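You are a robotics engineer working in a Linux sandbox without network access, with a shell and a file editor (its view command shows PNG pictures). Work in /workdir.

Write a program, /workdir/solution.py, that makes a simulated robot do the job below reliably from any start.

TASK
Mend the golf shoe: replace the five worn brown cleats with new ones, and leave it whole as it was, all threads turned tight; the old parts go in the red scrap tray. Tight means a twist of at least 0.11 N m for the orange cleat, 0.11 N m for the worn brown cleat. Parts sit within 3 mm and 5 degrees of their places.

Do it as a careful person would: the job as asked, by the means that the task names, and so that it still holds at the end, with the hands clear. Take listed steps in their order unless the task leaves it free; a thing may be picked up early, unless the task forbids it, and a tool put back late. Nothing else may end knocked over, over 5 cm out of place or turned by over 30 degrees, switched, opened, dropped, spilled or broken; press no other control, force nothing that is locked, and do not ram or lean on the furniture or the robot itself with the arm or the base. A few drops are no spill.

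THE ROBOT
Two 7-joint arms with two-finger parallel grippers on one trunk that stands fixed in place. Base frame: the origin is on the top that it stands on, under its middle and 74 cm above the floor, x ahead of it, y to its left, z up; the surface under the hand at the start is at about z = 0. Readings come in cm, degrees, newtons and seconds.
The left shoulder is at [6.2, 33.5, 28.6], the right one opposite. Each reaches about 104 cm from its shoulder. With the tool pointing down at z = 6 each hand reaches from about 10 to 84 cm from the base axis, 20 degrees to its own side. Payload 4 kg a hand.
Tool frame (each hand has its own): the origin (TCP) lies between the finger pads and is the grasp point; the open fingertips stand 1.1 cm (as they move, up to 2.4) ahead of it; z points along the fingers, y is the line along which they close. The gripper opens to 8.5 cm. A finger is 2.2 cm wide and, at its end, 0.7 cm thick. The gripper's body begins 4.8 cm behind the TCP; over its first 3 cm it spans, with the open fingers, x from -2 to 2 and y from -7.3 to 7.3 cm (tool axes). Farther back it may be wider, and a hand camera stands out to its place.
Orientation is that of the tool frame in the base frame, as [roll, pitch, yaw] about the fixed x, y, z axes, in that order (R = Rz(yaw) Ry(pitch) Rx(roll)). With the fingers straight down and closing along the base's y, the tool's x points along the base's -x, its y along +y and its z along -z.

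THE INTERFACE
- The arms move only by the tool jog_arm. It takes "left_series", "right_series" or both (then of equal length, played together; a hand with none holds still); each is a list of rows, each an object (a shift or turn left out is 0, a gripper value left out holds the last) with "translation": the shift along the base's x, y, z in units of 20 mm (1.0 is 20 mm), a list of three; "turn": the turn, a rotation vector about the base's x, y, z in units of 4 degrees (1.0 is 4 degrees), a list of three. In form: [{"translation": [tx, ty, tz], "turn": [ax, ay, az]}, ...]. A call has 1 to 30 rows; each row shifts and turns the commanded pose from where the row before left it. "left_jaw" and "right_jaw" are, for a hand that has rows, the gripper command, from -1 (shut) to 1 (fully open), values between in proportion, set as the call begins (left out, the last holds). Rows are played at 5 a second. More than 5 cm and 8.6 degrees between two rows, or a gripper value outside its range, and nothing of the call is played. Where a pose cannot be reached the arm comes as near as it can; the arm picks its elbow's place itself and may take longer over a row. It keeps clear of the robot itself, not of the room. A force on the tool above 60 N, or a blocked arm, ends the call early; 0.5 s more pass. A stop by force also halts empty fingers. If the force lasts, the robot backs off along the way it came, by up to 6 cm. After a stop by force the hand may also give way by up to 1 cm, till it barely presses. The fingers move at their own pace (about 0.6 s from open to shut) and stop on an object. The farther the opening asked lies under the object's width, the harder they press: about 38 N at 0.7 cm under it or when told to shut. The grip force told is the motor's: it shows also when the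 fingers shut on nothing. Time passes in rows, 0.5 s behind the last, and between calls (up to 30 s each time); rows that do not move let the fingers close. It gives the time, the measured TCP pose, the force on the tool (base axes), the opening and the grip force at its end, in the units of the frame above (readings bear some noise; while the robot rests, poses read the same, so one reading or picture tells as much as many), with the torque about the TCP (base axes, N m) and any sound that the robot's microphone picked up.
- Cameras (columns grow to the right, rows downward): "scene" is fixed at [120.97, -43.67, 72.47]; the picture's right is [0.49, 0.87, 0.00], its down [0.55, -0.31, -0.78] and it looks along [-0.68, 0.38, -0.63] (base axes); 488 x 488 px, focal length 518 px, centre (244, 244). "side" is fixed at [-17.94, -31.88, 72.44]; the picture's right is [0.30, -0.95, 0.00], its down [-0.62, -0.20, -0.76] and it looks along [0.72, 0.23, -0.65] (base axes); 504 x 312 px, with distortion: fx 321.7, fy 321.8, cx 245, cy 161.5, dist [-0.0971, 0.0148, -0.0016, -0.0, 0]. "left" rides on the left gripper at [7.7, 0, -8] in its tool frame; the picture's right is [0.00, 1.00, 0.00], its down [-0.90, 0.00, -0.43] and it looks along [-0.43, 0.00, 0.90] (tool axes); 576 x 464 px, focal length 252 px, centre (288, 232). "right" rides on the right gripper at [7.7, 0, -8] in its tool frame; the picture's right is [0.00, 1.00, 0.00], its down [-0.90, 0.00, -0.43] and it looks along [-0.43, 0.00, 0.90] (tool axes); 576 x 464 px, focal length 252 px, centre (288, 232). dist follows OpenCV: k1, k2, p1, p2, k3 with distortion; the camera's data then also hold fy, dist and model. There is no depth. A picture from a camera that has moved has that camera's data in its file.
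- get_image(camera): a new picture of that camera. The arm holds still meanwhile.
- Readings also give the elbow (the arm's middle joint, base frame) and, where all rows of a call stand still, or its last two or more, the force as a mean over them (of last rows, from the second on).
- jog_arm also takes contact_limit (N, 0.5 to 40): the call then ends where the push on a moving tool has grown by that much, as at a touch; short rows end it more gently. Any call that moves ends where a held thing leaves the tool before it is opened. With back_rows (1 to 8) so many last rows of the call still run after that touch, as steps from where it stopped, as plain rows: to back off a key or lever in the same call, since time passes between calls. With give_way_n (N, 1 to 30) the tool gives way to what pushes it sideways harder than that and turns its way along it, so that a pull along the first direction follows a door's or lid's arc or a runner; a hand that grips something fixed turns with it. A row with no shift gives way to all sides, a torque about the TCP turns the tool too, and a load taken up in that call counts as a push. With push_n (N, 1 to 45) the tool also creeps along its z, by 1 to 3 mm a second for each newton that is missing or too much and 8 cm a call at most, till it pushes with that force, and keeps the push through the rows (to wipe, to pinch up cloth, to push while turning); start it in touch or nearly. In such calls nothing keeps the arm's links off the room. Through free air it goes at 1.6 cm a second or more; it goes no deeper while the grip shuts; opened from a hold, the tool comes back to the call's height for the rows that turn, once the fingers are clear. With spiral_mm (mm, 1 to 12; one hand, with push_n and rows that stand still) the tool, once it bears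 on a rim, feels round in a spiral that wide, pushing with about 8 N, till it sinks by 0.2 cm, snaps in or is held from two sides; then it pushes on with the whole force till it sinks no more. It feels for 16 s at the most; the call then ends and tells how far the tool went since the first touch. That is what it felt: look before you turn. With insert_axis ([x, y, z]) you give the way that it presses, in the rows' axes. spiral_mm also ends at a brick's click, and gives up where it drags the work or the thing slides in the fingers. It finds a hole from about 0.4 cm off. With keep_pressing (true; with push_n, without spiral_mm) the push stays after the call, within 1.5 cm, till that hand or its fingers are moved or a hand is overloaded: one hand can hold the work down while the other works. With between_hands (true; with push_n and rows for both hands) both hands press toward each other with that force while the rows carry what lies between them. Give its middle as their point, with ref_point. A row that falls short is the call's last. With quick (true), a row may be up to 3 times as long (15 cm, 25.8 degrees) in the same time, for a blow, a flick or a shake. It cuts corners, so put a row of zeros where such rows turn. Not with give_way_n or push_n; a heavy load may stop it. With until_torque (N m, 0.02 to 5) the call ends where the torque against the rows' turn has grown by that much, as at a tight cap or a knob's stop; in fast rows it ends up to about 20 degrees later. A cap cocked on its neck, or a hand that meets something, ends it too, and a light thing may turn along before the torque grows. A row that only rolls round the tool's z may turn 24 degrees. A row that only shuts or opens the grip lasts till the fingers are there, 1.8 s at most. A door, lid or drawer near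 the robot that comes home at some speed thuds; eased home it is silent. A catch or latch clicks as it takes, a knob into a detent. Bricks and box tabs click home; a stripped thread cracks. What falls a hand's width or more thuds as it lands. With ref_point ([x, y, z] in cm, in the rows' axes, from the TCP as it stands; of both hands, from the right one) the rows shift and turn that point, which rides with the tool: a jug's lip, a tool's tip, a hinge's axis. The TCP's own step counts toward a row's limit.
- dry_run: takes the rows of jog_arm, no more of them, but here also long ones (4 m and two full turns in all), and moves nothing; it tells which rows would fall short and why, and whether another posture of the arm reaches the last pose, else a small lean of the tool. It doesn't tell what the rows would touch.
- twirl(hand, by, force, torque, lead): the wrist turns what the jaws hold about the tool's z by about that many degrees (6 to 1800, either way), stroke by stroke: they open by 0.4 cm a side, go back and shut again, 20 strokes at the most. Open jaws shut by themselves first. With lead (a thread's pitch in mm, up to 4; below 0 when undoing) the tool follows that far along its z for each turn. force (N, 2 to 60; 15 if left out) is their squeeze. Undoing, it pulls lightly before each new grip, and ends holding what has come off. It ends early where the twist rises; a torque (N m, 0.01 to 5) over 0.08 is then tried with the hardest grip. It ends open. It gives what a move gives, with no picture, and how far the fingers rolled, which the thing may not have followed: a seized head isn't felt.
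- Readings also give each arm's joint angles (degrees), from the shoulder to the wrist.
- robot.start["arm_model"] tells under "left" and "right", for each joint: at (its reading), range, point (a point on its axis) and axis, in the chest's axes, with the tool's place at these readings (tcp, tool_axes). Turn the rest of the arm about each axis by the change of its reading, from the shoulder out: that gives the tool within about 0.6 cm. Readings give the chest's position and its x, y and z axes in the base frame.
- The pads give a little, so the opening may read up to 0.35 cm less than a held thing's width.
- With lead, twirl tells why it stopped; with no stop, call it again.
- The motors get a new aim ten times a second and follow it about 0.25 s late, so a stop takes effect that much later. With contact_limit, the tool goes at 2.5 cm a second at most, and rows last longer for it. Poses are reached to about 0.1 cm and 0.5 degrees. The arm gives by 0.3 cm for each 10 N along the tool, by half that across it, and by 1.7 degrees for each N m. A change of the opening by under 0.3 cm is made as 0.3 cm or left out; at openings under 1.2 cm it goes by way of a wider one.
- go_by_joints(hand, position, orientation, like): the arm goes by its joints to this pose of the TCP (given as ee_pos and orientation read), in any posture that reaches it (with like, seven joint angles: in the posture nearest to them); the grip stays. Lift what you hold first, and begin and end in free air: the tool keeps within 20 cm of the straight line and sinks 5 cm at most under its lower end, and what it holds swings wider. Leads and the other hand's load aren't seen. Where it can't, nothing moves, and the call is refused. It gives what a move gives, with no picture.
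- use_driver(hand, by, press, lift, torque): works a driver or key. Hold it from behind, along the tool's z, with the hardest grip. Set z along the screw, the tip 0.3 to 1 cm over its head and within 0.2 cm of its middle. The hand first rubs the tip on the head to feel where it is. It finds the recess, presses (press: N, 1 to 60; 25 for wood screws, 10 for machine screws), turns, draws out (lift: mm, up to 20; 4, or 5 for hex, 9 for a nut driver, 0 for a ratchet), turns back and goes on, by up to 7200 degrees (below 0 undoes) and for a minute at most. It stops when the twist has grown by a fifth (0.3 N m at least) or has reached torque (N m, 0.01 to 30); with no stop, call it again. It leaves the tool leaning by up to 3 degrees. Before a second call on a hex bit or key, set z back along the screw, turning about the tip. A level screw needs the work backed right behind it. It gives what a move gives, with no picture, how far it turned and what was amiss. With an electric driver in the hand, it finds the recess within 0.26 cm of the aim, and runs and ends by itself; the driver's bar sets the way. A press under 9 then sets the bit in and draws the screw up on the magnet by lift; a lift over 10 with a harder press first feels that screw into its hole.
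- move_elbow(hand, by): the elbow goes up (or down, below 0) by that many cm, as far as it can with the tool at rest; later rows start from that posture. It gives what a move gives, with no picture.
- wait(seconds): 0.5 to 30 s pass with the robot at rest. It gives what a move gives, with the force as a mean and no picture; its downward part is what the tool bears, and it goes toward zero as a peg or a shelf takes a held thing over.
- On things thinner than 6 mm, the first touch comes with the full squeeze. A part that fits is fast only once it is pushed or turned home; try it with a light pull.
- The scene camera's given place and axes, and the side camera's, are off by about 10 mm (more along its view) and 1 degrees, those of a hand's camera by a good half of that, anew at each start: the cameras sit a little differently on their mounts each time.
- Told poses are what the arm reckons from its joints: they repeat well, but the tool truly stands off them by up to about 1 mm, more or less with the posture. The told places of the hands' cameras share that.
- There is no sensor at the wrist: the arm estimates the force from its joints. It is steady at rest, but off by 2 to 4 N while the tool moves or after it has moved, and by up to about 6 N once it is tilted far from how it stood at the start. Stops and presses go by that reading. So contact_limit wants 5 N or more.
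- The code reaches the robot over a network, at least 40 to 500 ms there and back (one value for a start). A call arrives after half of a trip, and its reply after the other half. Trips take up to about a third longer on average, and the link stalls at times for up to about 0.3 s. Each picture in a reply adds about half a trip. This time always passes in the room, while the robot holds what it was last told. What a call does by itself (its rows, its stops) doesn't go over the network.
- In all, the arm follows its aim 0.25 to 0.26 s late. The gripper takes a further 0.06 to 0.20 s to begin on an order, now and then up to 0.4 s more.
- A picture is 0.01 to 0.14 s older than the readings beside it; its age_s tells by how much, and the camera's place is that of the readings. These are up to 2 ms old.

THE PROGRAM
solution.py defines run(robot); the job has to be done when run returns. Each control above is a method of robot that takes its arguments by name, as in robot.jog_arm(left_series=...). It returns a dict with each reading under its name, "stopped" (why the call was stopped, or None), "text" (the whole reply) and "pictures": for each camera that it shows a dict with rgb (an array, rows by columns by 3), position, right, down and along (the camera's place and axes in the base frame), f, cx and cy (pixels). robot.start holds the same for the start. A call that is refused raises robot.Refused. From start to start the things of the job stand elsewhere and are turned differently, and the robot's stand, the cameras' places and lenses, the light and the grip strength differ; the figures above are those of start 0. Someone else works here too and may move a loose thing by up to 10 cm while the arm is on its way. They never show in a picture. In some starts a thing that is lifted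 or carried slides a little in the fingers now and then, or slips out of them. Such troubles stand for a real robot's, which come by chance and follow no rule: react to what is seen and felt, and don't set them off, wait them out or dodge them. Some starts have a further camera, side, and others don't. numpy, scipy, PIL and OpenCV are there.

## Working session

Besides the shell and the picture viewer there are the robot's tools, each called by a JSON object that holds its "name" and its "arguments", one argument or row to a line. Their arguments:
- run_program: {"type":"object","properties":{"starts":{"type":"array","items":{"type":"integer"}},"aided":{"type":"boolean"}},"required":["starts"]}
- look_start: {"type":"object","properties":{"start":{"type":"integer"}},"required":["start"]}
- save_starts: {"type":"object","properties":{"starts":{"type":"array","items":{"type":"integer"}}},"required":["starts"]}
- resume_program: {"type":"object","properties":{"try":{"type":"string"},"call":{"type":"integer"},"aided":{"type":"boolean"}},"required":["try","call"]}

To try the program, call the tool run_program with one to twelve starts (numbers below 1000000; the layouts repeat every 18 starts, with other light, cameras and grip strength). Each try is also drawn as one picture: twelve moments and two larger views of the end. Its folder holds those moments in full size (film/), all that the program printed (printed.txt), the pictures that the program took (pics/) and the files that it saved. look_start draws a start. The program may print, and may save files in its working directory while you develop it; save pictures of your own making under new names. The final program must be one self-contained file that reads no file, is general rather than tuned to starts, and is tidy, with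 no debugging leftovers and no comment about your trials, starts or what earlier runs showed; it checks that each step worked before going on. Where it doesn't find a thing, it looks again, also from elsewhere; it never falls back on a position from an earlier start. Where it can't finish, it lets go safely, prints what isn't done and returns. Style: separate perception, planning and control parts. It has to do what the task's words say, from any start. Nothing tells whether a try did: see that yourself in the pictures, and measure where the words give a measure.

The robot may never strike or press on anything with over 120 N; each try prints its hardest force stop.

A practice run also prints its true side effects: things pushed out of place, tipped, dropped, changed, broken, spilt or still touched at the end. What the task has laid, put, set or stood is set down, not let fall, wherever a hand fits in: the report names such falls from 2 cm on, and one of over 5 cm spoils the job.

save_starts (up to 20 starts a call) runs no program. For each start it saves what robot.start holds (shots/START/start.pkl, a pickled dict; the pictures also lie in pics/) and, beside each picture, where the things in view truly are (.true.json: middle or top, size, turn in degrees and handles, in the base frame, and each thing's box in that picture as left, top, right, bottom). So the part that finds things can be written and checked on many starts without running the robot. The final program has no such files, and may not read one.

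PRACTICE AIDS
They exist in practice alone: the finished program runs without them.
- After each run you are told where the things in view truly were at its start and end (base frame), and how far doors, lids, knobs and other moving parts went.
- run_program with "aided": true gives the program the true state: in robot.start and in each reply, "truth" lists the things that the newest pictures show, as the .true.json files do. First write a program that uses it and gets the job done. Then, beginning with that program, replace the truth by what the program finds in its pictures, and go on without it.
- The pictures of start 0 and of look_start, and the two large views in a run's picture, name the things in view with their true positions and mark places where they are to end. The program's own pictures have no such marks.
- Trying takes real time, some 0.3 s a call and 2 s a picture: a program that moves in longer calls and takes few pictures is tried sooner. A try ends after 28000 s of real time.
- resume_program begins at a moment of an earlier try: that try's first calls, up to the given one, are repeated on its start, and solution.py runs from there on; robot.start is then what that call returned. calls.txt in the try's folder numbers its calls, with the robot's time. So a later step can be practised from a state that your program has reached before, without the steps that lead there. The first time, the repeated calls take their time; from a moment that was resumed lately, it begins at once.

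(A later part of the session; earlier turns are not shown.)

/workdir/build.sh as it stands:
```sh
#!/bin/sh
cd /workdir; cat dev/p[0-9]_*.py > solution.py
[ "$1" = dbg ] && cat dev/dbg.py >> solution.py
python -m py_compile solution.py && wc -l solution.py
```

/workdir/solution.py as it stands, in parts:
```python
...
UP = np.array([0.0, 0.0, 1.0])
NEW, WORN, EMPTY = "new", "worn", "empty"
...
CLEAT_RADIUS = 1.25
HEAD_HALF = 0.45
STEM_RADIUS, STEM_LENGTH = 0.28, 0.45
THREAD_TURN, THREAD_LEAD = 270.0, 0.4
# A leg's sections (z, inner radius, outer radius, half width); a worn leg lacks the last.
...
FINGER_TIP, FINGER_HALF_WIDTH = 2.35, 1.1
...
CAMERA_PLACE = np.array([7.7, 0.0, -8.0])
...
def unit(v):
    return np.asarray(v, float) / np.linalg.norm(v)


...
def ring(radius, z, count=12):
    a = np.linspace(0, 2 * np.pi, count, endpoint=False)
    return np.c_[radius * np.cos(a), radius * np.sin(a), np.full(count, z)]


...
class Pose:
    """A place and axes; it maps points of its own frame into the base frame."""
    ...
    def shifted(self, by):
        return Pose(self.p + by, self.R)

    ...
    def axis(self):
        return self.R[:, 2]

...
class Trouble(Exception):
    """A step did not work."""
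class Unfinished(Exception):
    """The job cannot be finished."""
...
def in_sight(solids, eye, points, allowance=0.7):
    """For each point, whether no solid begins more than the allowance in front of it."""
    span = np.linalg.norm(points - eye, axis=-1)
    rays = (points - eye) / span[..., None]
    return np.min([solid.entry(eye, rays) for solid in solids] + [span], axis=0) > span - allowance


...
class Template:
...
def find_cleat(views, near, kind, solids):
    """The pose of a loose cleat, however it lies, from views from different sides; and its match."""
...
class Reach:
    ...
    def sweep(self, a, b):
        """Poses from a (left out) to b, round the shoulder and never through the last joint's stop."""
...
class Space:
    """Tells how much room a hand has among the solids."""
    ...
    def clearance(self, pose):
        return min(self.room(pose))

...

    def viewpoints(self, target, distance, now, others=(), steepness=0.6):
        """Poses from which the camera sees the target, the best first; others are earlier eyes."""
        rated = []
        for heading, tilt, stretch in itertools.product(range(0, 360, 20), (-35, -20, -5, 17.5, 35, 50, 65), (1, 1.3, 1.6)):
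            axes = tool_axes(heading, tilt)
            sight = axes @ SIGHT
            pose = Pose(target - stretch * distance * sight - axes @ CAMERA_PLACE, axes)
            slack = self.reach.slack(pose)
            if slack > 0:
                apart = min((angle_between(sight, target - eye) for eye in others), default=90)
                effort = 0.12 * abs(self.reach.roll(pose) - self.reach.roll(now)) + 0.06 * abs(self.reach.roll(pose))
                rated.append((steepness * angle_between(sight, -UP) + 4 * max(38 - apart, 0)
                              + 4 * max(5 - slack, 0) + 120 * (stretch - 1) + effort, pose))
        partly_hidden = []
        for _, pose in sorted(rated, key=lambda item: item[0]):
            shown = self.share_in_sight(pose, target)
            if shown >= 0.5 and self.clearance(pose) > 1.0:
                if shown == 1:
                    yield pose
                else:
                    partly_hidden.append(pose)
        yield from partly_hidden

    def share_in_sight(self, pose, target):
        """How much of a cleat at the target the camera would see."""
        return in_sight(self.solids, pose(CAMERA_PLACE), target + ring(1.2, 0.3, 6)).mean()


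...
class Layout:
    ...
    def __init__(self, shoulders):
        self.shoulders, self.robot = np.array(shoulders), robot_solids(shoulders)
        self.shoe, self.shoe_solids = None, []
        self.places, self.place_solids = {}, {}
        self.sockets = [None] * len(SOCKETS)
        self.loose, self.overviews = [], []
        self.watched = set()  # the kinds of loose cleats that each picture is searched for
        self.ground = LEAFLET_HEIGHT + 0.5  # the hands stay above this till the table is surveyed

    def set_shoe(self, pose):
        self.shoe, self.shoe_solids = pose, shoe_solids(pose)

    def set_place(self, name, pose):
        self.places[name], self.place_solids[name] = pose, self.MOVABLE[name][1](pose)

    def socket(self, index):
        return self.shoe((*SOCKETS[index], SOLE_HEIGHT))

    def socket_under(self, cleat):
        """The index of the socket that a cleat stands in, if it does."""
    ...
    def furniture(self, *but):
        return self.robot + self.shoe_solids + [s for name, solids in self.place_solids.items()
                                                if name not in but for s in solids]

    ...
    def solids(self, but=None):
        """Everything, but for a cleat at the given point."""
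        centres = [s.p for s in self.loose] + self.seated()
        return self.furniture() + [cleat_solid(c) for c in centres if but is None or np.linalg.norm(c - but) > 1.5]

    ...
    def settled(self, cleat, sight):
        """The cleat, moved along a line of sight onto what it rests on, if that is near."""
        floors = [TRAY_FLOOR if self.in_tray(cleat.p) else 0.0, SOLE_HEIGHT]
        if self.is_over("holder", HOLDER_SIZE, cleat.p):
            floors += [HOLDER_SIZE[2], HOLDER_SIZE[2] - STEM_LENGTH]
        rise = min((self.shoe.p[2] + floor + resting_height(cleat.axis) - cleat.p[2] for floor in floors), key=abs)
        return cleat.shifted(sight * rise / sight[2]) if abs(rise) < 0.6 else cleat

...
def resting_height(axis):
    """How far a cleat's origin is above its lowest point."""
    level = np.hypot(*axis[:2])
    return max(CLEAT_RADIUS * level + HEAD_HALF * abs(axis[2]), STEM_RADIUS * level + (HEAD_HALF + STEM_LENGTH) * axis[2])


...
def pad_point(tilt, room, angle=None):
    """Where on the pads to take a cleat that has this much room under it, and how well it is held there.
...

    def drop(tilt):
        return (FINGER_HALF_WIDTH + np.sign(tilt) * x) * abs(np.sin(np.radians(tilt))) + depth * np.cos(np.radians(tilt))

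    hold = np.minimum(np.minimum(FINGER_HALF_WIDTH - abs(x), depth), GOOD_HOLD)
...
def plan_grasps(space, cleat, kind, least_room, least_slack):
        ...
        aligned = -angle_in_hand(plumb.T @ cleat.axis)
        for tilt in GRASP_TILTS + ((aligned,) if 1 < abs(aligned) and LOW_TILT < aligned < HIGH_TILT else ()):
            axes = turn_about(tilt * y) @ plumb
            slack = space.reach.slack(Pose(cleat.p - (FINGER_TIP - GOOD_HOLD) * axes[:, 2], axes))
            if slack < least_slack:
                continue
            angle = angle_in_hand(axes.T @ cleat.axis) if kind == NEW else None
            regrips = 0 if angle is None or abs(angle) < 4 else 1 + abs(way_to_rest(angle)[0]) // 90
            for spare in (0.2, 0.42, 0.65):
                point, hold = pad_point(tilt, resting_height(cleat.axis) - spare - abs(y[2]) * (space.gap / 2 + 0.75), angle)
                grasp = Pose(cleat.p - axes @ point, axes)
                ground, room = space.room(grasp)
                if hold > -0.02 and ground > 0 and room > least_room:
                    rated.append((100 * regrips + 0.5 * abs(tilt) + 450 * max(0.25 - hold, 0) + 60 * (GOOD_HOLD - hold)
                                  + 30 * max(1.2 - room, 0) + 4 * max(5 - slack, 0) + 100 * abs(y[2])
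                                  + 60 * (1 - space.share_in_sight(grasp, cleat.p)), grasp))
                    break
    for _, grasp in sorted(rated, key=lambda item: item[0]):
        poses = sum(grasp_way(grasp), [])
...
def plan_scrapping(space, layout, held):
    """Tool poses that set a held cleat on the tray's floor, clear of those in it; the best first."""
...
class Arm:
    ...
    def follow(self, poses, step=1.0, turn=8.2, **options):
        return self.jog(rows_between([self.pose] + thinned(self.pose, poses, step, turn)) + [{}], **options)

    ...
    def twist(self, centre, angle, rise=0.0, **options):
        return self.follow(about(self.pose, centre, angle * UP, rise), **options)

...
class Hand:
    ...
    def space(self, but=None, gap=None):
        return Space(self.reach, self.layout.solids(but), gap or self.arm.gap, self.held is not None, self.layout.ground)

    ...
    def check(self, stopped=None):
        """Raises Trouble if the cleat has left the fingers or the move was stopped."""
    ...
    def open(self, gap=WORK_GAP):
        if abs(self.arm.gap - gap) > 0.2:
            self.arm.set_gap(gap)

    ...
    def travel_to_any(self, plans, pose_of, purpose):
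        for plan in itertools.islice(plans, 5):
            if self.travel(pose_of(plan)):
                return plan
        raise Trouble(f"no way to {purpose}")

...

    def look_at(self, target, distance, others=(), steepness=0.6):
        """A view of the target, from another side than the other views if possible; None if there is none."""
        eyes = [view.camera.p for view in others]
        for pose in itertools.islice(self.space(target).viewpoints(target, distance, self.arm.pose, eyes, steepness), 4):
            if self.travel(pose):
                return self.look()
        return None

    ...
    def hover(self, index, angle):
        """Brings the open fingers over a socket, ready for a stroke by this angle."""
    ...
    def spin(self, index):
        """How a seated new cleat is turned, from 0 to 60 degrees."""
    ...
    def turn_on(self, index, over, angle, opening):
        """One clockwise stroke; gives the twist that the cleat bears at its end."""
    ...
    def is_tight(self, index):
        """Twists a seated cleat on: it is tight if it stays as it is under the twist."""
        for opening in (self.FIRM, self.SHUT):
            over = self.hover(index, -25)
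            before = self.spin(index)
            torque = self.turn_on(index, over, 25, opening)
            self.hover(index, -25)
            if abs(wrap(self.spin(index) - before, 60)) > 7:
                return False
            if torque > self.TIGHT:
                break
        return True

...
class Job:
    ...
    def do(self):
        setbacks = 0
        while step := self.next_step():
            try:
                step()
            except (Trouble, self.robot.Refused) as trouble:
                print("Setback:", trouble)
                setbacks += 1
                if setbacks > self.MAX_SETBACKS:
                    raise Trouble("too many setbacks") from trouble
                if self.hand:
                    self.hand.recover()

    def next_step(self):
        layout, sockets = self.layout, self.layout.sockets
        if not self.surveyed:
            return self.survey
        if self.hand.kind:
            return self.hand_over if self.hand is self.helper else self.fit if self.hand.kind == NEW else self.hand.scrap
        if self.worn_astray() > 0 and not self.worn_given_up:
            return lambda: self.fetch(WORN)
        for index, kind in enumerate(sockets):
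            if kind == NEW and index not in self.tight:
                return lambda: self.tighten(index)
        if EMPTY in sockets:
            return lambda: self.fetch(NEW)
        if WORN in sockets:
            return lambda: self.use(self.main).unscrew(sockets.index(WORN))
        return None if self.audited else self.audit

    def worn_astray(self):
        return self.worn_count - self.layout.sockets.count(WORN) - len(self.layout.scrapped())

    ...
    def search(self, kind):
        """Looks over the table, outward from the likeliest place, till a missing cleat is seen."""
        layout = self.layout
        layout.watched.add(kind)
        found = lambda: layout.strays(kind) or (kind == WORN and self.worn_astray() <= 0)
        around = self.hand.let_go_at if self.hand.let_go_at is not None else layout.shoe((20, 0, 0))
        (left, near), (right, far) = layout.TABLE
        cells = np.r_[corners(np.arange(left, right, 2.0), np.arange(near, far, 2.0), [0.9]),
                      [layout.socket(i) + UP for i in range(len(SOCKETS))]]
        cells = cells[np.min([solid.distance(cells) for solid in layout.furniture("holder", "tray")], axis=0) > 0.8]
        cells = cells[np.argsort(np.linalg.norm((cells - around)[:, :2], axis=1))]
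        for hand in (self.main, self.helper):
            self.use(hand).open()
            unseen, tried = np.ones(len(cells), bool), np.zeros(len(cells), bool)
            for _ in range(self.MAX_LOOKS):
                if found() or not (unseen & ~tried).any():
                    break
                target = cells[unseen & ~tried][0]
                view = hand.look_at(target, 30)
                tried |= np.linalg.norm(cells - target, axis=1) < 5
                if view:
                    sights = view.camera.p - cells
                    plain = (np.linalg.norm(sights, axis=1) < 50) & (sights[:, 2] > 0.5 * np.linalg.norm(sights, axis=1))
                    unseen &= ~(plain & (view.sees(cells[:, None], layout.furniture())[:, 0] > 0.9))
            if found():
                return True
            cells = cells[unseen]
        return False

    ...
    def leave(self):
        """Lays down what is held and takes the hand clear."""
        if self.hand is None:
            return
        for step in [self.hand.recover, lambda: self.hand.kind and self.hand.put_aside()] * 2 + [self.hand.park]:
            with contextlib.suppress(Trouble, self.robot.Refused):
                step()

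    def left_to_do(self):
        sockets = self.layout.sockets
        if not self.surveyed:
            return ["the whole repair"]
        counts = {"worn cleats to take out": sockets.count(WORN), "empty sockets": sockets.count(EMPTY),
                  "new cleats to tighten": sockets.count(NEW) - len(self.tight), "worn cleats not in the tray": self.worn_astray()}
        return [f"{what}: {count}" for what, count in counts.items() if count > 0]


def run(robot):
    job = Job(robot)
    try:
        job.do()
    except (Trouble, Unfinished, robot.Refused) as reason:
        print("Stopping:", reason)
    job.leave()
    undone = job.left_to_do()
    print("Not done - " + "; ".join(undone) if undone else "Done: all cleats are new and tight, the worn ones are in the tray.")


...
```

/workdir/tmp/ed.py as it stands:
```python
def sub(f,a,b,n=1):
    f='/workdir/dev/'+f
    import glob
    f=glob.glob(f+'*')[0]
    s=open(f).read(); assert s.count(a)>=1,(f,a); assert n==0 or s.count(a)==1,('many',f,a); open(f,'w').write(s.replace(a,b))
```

View /workdir/tmp/a.png

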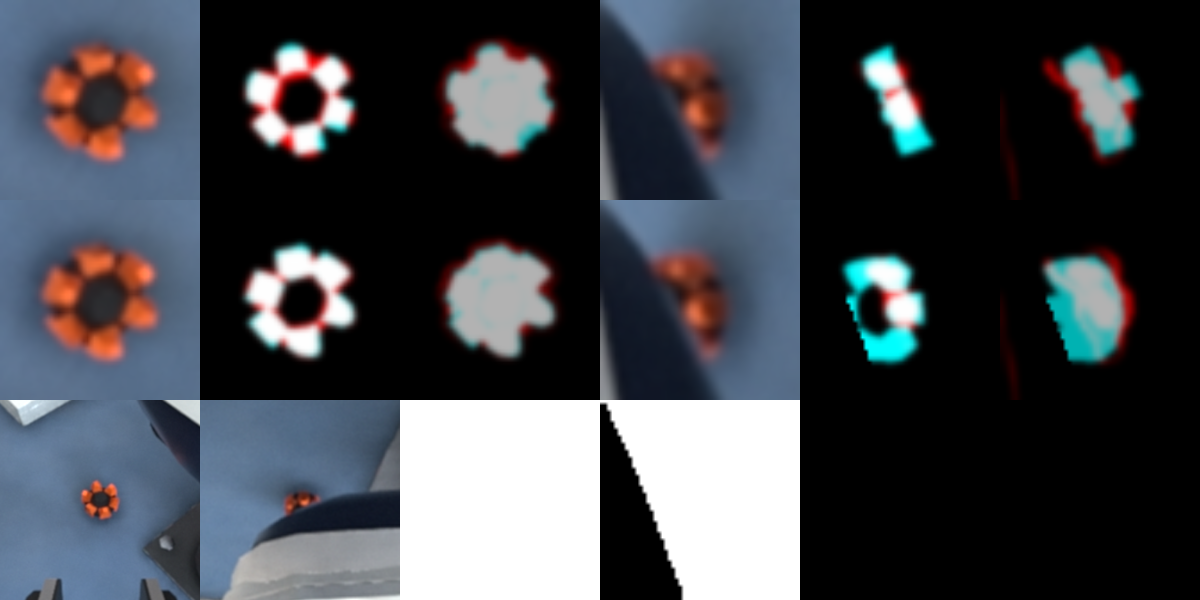

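```bash
cd /workdir && cp -r dev /tmp/dev_v4 && export OMP_NUM_THREADS=1 && cat > tmp/e.py <<'E'
exec(open('tmp/ed.py').read())
sub('p4','''        partly_hidden = []
        for _, pose in sorted(rated, key=lambda item: item[0]):
            shown = self.share_in_sight(pose, target)
            if shown >= 0.5 and self.clearance(pose) > 1.0:
                if shown == 1:
                    yield pose
                else:
                    partly_hidden.append(pose)
        yield from partly_hidden
''','''        hemmed_in, partly_hidden = [], []
        for _, pose in sorted(rated, key=lambda item: item[0]):
            shown = self.share_in_sight(pose, target)
            if shown < 0.5 or self.clearance(pose) <= 1.0:
                continue
            if shown < 1:
                partly_hidden.append(pose)
            elif in_sight(self.solids, pose(CAMERA_PLACE), target + ring(2.0, 1.0, 8)).all():
                yield pose
            else:
                hemmed_in.append(pose)
        yield from hemmed_in + partly_hidden
''')
sub('p7','''        views = []
        for distance in (19, 18, 21):
            view = self.look_at(sighting.p, distance, views)
            if view is None:
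                break
            views.append(view)
            if len(views) > 1:
                cleat, match = find_cleat(views[-2:], sighting.p, sighting.kind, self.layout.furniture())
                if match > 0.8:
                    return self.layout.settled(cleat, sum(unit(cleat.p - v.camera.p) for v in views[-2:]))
                if sighting not in self.layout.loose:
                    break
        raise Trouble("the cleat could not be made out where it was seen")
''','''        views, best, best_match = [], None, 0.8
        for distance in (19, 18, 21):
            view = self.look_at(sighting.p, distance, views)
            if view is None:
                break
            for other in views:
                cleat, match = find_cleat([other, view], sighting.p, sighting.kind, self.layout.furniture())
                if match > best_match:
                    sight = unit(cleat.p - other.camera.p) + unit(cleat.p - view.camera.p)
                    best, best_match = self.layout.settled(cleat, sight), match
            if best_match > 0.89 or (views and sighting not in self.layout.loose):
                break
            views.append(view)
        if best is None:
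            raise Trouble("the cleat could not be made out where it was seen")
        return best
''')
E
python tmp/e.py && ./build.sh && python - <<'E'
import ast,re
src=open('/workdir/solution.py').read(); t=ast.parse(src)
names=set()
for n in ast.walk(t):
    if isinstance(n,(ast.FunctionDef,ast.ClassDef)): names.add(n.name)
    if isinstance(n,ast.Name) and isinstance(n.ctx,ast.Store): names.add(n.id)
    if isinstance(n,ast.Attribute) and isinstance(n.ctx,ast.Store): names.add(n.attr)
    if isinstance(n,ast.alias): names.add(n.asname or n.name)
    if isinstance(n,ast.arg): names.add(n.arg)
print('used once:',[n for n in sorted(names) if len(re.findall(r'\b'+re.escape(n)+r'\b',src))<2])
for f in ast.walk(t):
    if isinstance(f,ast.FunctionDef):
        loads={n.id for n in ast.walk(f) if isinstance(n,ast.Name) and isinstance(n.ctx,ast.Load)}
        st={n.id for n in ast.walk(f) if isinstance(n,ast.Name) and isinstance(n.ctx,ast.Store)}|{a.arg for a in f.args.args}
        u=st-loads-{'_','self'}
        if u: print(f.name,u)
print('long lines',[(i+1,len(l)) for i,l in enumerate(src.splitlines()) if len(l)>120])
print(re.findall(r'truth|open\(.*\.txt|pickle|debug|start \d',src))
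E
grep -h "find_cleat" runs/017_*/debug.txt | sed 's/.*> \([0-9.]*\)).*/\1/' | sort | uniq -c | tr '\n' ' '
```

```text
1913 solution.py
used once: ['THREAD_TURN', '__call__', '__matmul__', 'run']
next_step {'layout'}
long lines [(335, 122), (836, 122), (847, 124), (1047, 122), (1069, 121), (1105, 125), (1329, 121), (1380, 121), (1518, 123), (1550, 128), (1703, 121), (1817, 121), (1901, 131), (1913, 128)]
[]
      1 0.02       1 0.17       2 0.81       3 0.86       1 0.92       1 0.94      11 0.95      13 0.96      25 0.97      20 0.98 
```

```bash
cd /workdir && for n in 335 836 847 1047 1069 1105 1329 1380 1518 1550 1703 1817 1901 1913; do sed -n "${n}p" solution.py; done; for f in runs/017_*/debug.txt; do echo -n "$f: "; awk '/turn_on .* 25 /{t=t" "$(NF-3)":"$(NF-1)} /< is_tight/{printf "[%s %s]", t, $(NF-1); t=""}' $f; echo; done
```

```text
    return Template(colour, np.r_[top.points, top.points[around] * (1, 1, 0)], np.r_[weights, weights[around]], 180, body)
                if (floor > 0.4 or len(between) < 5 or height >= 32) and all(self.clearance(p) >= floor for p in between):
        for heading, tilt, stretch in itertools.product(range(0, 360, 20), (-35, -20, -5, 17.5, 35, 50, 65), (1, 1.3, 1.6)):
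    return max(CLEAT_RADIUS * level + HEAD_HALF * abs(axis[2]), STEM_RADIUS * level + (HEAD_HALF + STEM_LENGTH) * axis[2])
        return (FINGER_HALF_WIDTH + np.sign(tilt) * x) * abs(np.sin(np.radians(tilt))) + depth * np.cos(np.radians(tilt))
                point, hold = pad_point(tilt, resting_height(cleat.axis) - spare - abs(y[2]) * (space.gap / 2 + 0.75), angle)
        return Space(self.reach, self.layout.solids(but), gap or self.arm.gap, self.held is not None, self.layout.ground)
        for pose in itertools.islice(self.space(target).viewpoints(target, distance, self.arm.pose, eyes, steepness), 4):
        pose = self.travel_to_any(plan_scrapping(self.space(), layout, self.held), lambda p: p.shifted(4 * UP), "the tray")
            self.check(self.arm.follow([Pose(over.p, self.arm.pose.R)] + self.reach.sweep(Pose(over.p, self.arm.pose.R), over)))
            return self.hand_over if self.hand is self.helper else self.fit if self.hand.kind == NEW else self.hand.scrap
                    plain = (np.linalg.norm(sights, axis=1) < 50) & (sights[:, 2] > 0.5 * np.linalg.norm(sights, axis=1))
                  "new cleats to tighten": sockets.count(NEW) - len(self.tight), "worn cleats not in the tray": self.worn_astray()}
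    print("Not done - " + "; ".join(undone) if undone else "Done: all cleats are new and tight, the worn ones are in the tray.")
runs/017_start0/debug.txt: [ 2.00:0.06 0.00:0.33 True][ 2.00:0.15 0.00:0.23 True][ 2.00:0.20 True][ 2.00:0.16 True][ 2.00:0.22 True][ 2.00:0.12 0.00:0.13 True][ 2.00:0.18 True]
runs/017_start1/debug.txt: [ 2.00:0.25 True][ 2.00:0.18 True][ 2.00:0.20 True][ 2.00:0.35 True][ 2.00:0.24 True][ 2.00:0.22 True][ 2.00:0.25 True]
runs/017_start11/debug.txt: [ 2.00:0.22 True][ 2.00:0.22 True][ 2.00:0.27 True][ 2.00:0.19 True][ 2.00:0.28 True][ 2.00:0.46 True][ 2.00:0.01 0.00:0.37 True]
runs/017_start12/debug.txt: [ 2.00:0.15 True][ 2.00:0.24 True][ 2.00:0.21 True][ 2.00:0.37 True][ 2.00:0.00 0.00:0.26 True][ 2.00:0.03 0.00:0.26 True][ 2.00:0.16 True]
runs/017_start14/debug.txt: [ 2.00:-0.01 0.00:0.29 True][ 2.00:0.15 True][ 2.00:-0.01 0.00:0.20 True][ 2.00:0.21 True][ 2.00:0.22 True][ 2.00:0.28 True][ 2.00:0.17 True]
runs/017_start15/debug.txt: [ 2.00:0.03 0.00:0.57 True][ 2.00:0.12 0.00:0.54 True][ 2.00:0.09 0.00:0.23 True][ 2.00:0.07 0.00:0.32 True][ 2.00:0.12 0.00:0.42 True][ 2.00:0.01 0.00:0.26 True][ 2.00:0.24 True]
runs/017_start16/debug.txt: [ 2.00:0.09 0.00:0.09 True][ 2.00:0.10 0.00:0.34 True][ 2.00:0.04 0.00:0.21 True][ 2.00:-0.10 0.00:0.23 True][ 2.00:0.22 True][ 2.00:0.06 0.00:0.17 True][ 2.00:0.06 0.00:0.15 True]
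runs/017_start17/debug.txt: [ 2.00:0.12 0.00:0.17 True][ 2.00:0.18 True][ 2.00:-0.11 0.00:0.21 True][ 2.00:0.14 0.00:0.53 True][ 2.00:0.18 True][ 2.00:0.05 0.00:0.13 True][ 2.00:0.09 0.00:0.12 True]
runs/017_start2/debug.txt: [ 2.00:-0.02 0.00:0.29 True][ 2.00:0.17 True][ 2.00:0.03 0.00:-0.14 True][ 2.00:0.11 0.00:0.28 True][ 2.00:0.12 0.00:0.10 True][ 2.00:0.21 True][ 2.00:0.08 0.00:0.22 True]
runs/017_start3/debug.txt: [ 2.00:0.20 True][ 2.00:0.08 0.00:0.25 True][ 2.00:0.01 0.00:0.16 True][ 2.00:0.11 0.00:0.24 True][ 2.00:0.24 True][ 2.00:0.15 True][ 2.00:0.04 0.00:0.70 True]
runs/017_start7/debug.txt: [ 2.00:-0.01 0.00:0.25 True][ 2.00:0.13 0.00:0.40 True][ 2.00:0.06 0.00:0.44 True][ 2.00:0.16 True][ 2.00:0.31 True][ 2.00:0.07 0.00:0.36 True][ 2.00:0.22 True]
runs/017_start9/debug.txt: [ 2.00:0.10 0.00:0.26 True][ 2.00:0.19 True][ 2.00:0.22 True][ 2.00:0.26 True][ 2.00:0.11 0.00:0.32 True][ 2.00:0.14 0.00:0.41 True][ 2.00:0.16 True]
```

```bash
cd /workdir && cat > tmp/e.py <<'E'
exec(open('tmp/ed.py').read())
sub('p1','THREAD_TURN, THREAD_LEAD = 270.0, 0.4','THREAD_LEAD = 0.4')
sub('p2','''    return Template(colour, np.r_[top.points, top.points[around] * (1, 1, 0)], np.r_[weights, weights[around]], 180, body)
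''','''    foot = top.points[around] * (1, 1, 0)
    return Template(colour, np.r_[top.points, foot], np.r_[weights, weights[around]], 180, body)
''')
sub('p4','''                if (floor > 0.4 or len(between) < 5 or height >= 32) and all(self.clearance(p) >= floor for p in between):
''','''                sensible = floor > 0.4 or len(between) < 5 or height >= 32
                if sensible and all(self.clearance(p) >= floor for p in between):
''')
sub('p4','''        rated = []
        for heading, tilt, stretch in itertools.product(range(0, 360, 20), (-35, -20, -5, 17.5, 35, 50, 65), (1, 1.3, 1.6)):
''','''        rated, tilts = [], (-35, -20, -5, 17.5, 35, 50, 65)
        for heading, tilt, stretch in itertools.product(range(0, 360, 20), tilts, (1, 1.3, 1.6)):
''')
sub('p5','''    return max(CLEAT_RADIUS * level + HEAD_HALF * abs(axis[2]), STEM_RADIUS * level + (HEAD_HALF + STEM_LENGTH) * axis[2])
''','''    return max(CLEAT_RADIUS * level + HEAD_HALF * abs(axis[2]),
               STEM_RADIUS * level + (HEAD_HALF + STEM_LENGTH) * axis[2])
''')
sub('p5','''    def drop(tilt):
        return (FINGER_HALF_WIDTH + np.sign(tilt) * x) * abs(np.sin(np.radians(tilt))) + depth * np.cos(np.radians(tilt))
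''','''    def drop(degrees):
        lean = np.radians(degrees)
        return (FINGER_HALF_WIDTH + np.sign(lean) * x) * abs(np.sin(lean)) + depth * np.cos(lean)
''')
sub('p5','''            for spare in (0.2, 0.42, 0.65):
                point, hold = pad_point(tilt, resting_height(cleat.axis) - spare - abs(y[2]) * (space.gap / 2 + 0.75), angle)
''','''            under = resting_height(cleat.axis) - abs(y[2]) * (space.gap / 2 + 0.75)
            for spare in (0.2, 0.42, 0.65):
                point, hold = pad_point(tilt, under - spare, angle)
''')
sub('p7','''        return Space(self.reach, self.layout.solids(but), gap or self.arm.gap, self.held is not None, self.layout.ground)
''','''        loaded = self.held is not None
        return Space(self.reach, self.layout.solids(but), gap or self.arm.gap, loaded, self.layout.ground)
''')
sub('p7','''    def look_at(self, target, distance, others=(), steepness=0.6):''','''    def look_at(self, target, distance, others=()):''')
sub('p7','self.arm.pose, eyes, steepness), 4)','self.arm.pose, eyes), 4)')
sub('p4','now, others=(), steepness=0.6):','now, others=()):')
sub('p4','steepness * angle_between','0.6 * angle_between')
sub('p7','''        pose = self.travel_to_any(plan_scrapping(self.space(), layout, self.held), lambda p: p.shifted(4 * UP), "the tray")
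''','''        poses = plan_scrapping(self.space(), layout, self.held)
        pose = self.travel_to_any(poses, lambda p: p.shifted(4 * UP), "the tray")
''')
sub('p7','''            self.check(self.arm.follow([Pose(over.p, self.arm.pose.R)] + self.reach.sweep(Pose(over.p, self.arm.pose.R), over)))
''','''            raised = Pose(over.p, self.arm.pose.R)
            self.check(self.arm.follow([raised] + self.reach.sweep(raised, over)))
''')
sub('p7','''        """Twists a seated cleat on: it is tight if it stays as it is under the twist."""
        for opening in (self.FIRM, self.SHUT):
            over = self.hover(index, -25)
            before = self.spin(index)
            torque = self.turn_on(index, over, 25, opening)
''','''        """Twists a seated cleat on till enough twist is felt; it is tight if it stays as it is meanwhile."""
        for opening, angle in ((self.FIRM, 25), (self.SHUT, 25), (self.SHUT, 12), (self.SHUT, 18)):
            over = self.hover(index, -25)
            before = self.spin(index)
            torque = self.turn_on(index, over, angle, opening)
''')
sub('p8','''        layout, sockets = self.layout, self.layout.sockets
        if not self.surveyed:
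            return self.survey
        if self.hand.kind:
            return self.hand_over if self.hand is self.helper else self.fit if self.hand.kind == NEW else self.hand.scrap
''','''        sockets = self.layout.sockets
        if not self.surveyed:
            return self.survey
        if self.hand.kind and self.hand is self.helper:
            return self.hand_over
        if self.hand.kind:
            return self.fit if self.hand.kind == NEW else self.hand.scrap
''')
sub('p8','''                    sights = view.camera.p - cells
                    plain = (np.linalg.norm(sights, axis=1) < 50) & (sights[:, 2] > 0.5 * np.linalg.norm(sights, axis=1))
''','''                    spans = np.linalg.norm(view.camera.p - cells, axis=1)
                    plain = (spans < 50) & (view.camera.p[2] - cells[:, 2] > 0.5 * spans)
''')
sub('p8','''                  "new cleats to tighten": sockets.count(NEW) - len(self.tight), "worn cleats not in the tray": self.worn_astray()}
''','''                  "new cleats to tighten": sockets.count(NEW) - len(self.tight),
                  "worn cleats not seen in the tray": self.worn_astray()}
''')
sub('p8','''    except (Trouble, Unfinished, robot.Refused) as reason:
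        print("Stopping:", reason)
    job.leave()
    undone = job.left_to_do()
    print("Not done - " + "; ".join(undone) if undone else "Done: all cleats are new and tight, the worn ones are in the tray.")
''','''    except Exception as reason:  # whatever stops the job, the hand still lets go and gets clear
        print("Stopping:", repr(reason))
    job.leave()
    if undone := job.left_to_do():
        print("Not done - " + "; ".join(undone))
    else:
        print("Done: all cleats are new and tight, the worn ones are in the tray.")
''')
sub('p8','raise Trouble("too many setbacks") from trouble','raise Unfinished("too many setbacks") from trouble')
E
python tmp/e.py && ./build.sh && awk 'length>120{print FILENAME": "FNR}' solution.py; grep -n "look_at(" dev/p[78]*.py | cut -c1-160; grep -n "sounds\|sound" dev/p*.py | head -3; cp solution.py /tmp/solution_final1.py
```

```text
1926 solution.py
dev/p7_hand.py:68:    def look_at(self, target, distance, others=()):
dev/p7_hand.py:99:            self.look_at(self.let_go_at * (1, 1, 0), 36)
dev/p7_hand.py:100:            self.look_at(self.layout.shoe((0, 0, SOLE_HEIGHT)), 28)
dev/p7_hand.py:107:                view = self.look_at(self.layout.shoe((x, 0, SOLE_HEIGHT)), distance, views)
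dev/p7_hand.py:124:            view = self.look_at(sighting.p, distance, views)
dev/p7_hand.py:228:        view = self.look_at(layout.places["tray"].p, 36)
dev/p8_job.py:110:        views = [self.hand.look_at(np.array(target, float), 50) for target in targets]
dev/p8_job.py:150:                view = hand.look_at(target, 30)
dev/p8_job.py:217:        views = [hand.look_at(layout.shoe((x, 0, SOLE_HEIGHT)), 24) for x in (-6, 6)]
dev/p8_job.py:222:        hand.look_at(layout.places["tray"].p, 22)
```

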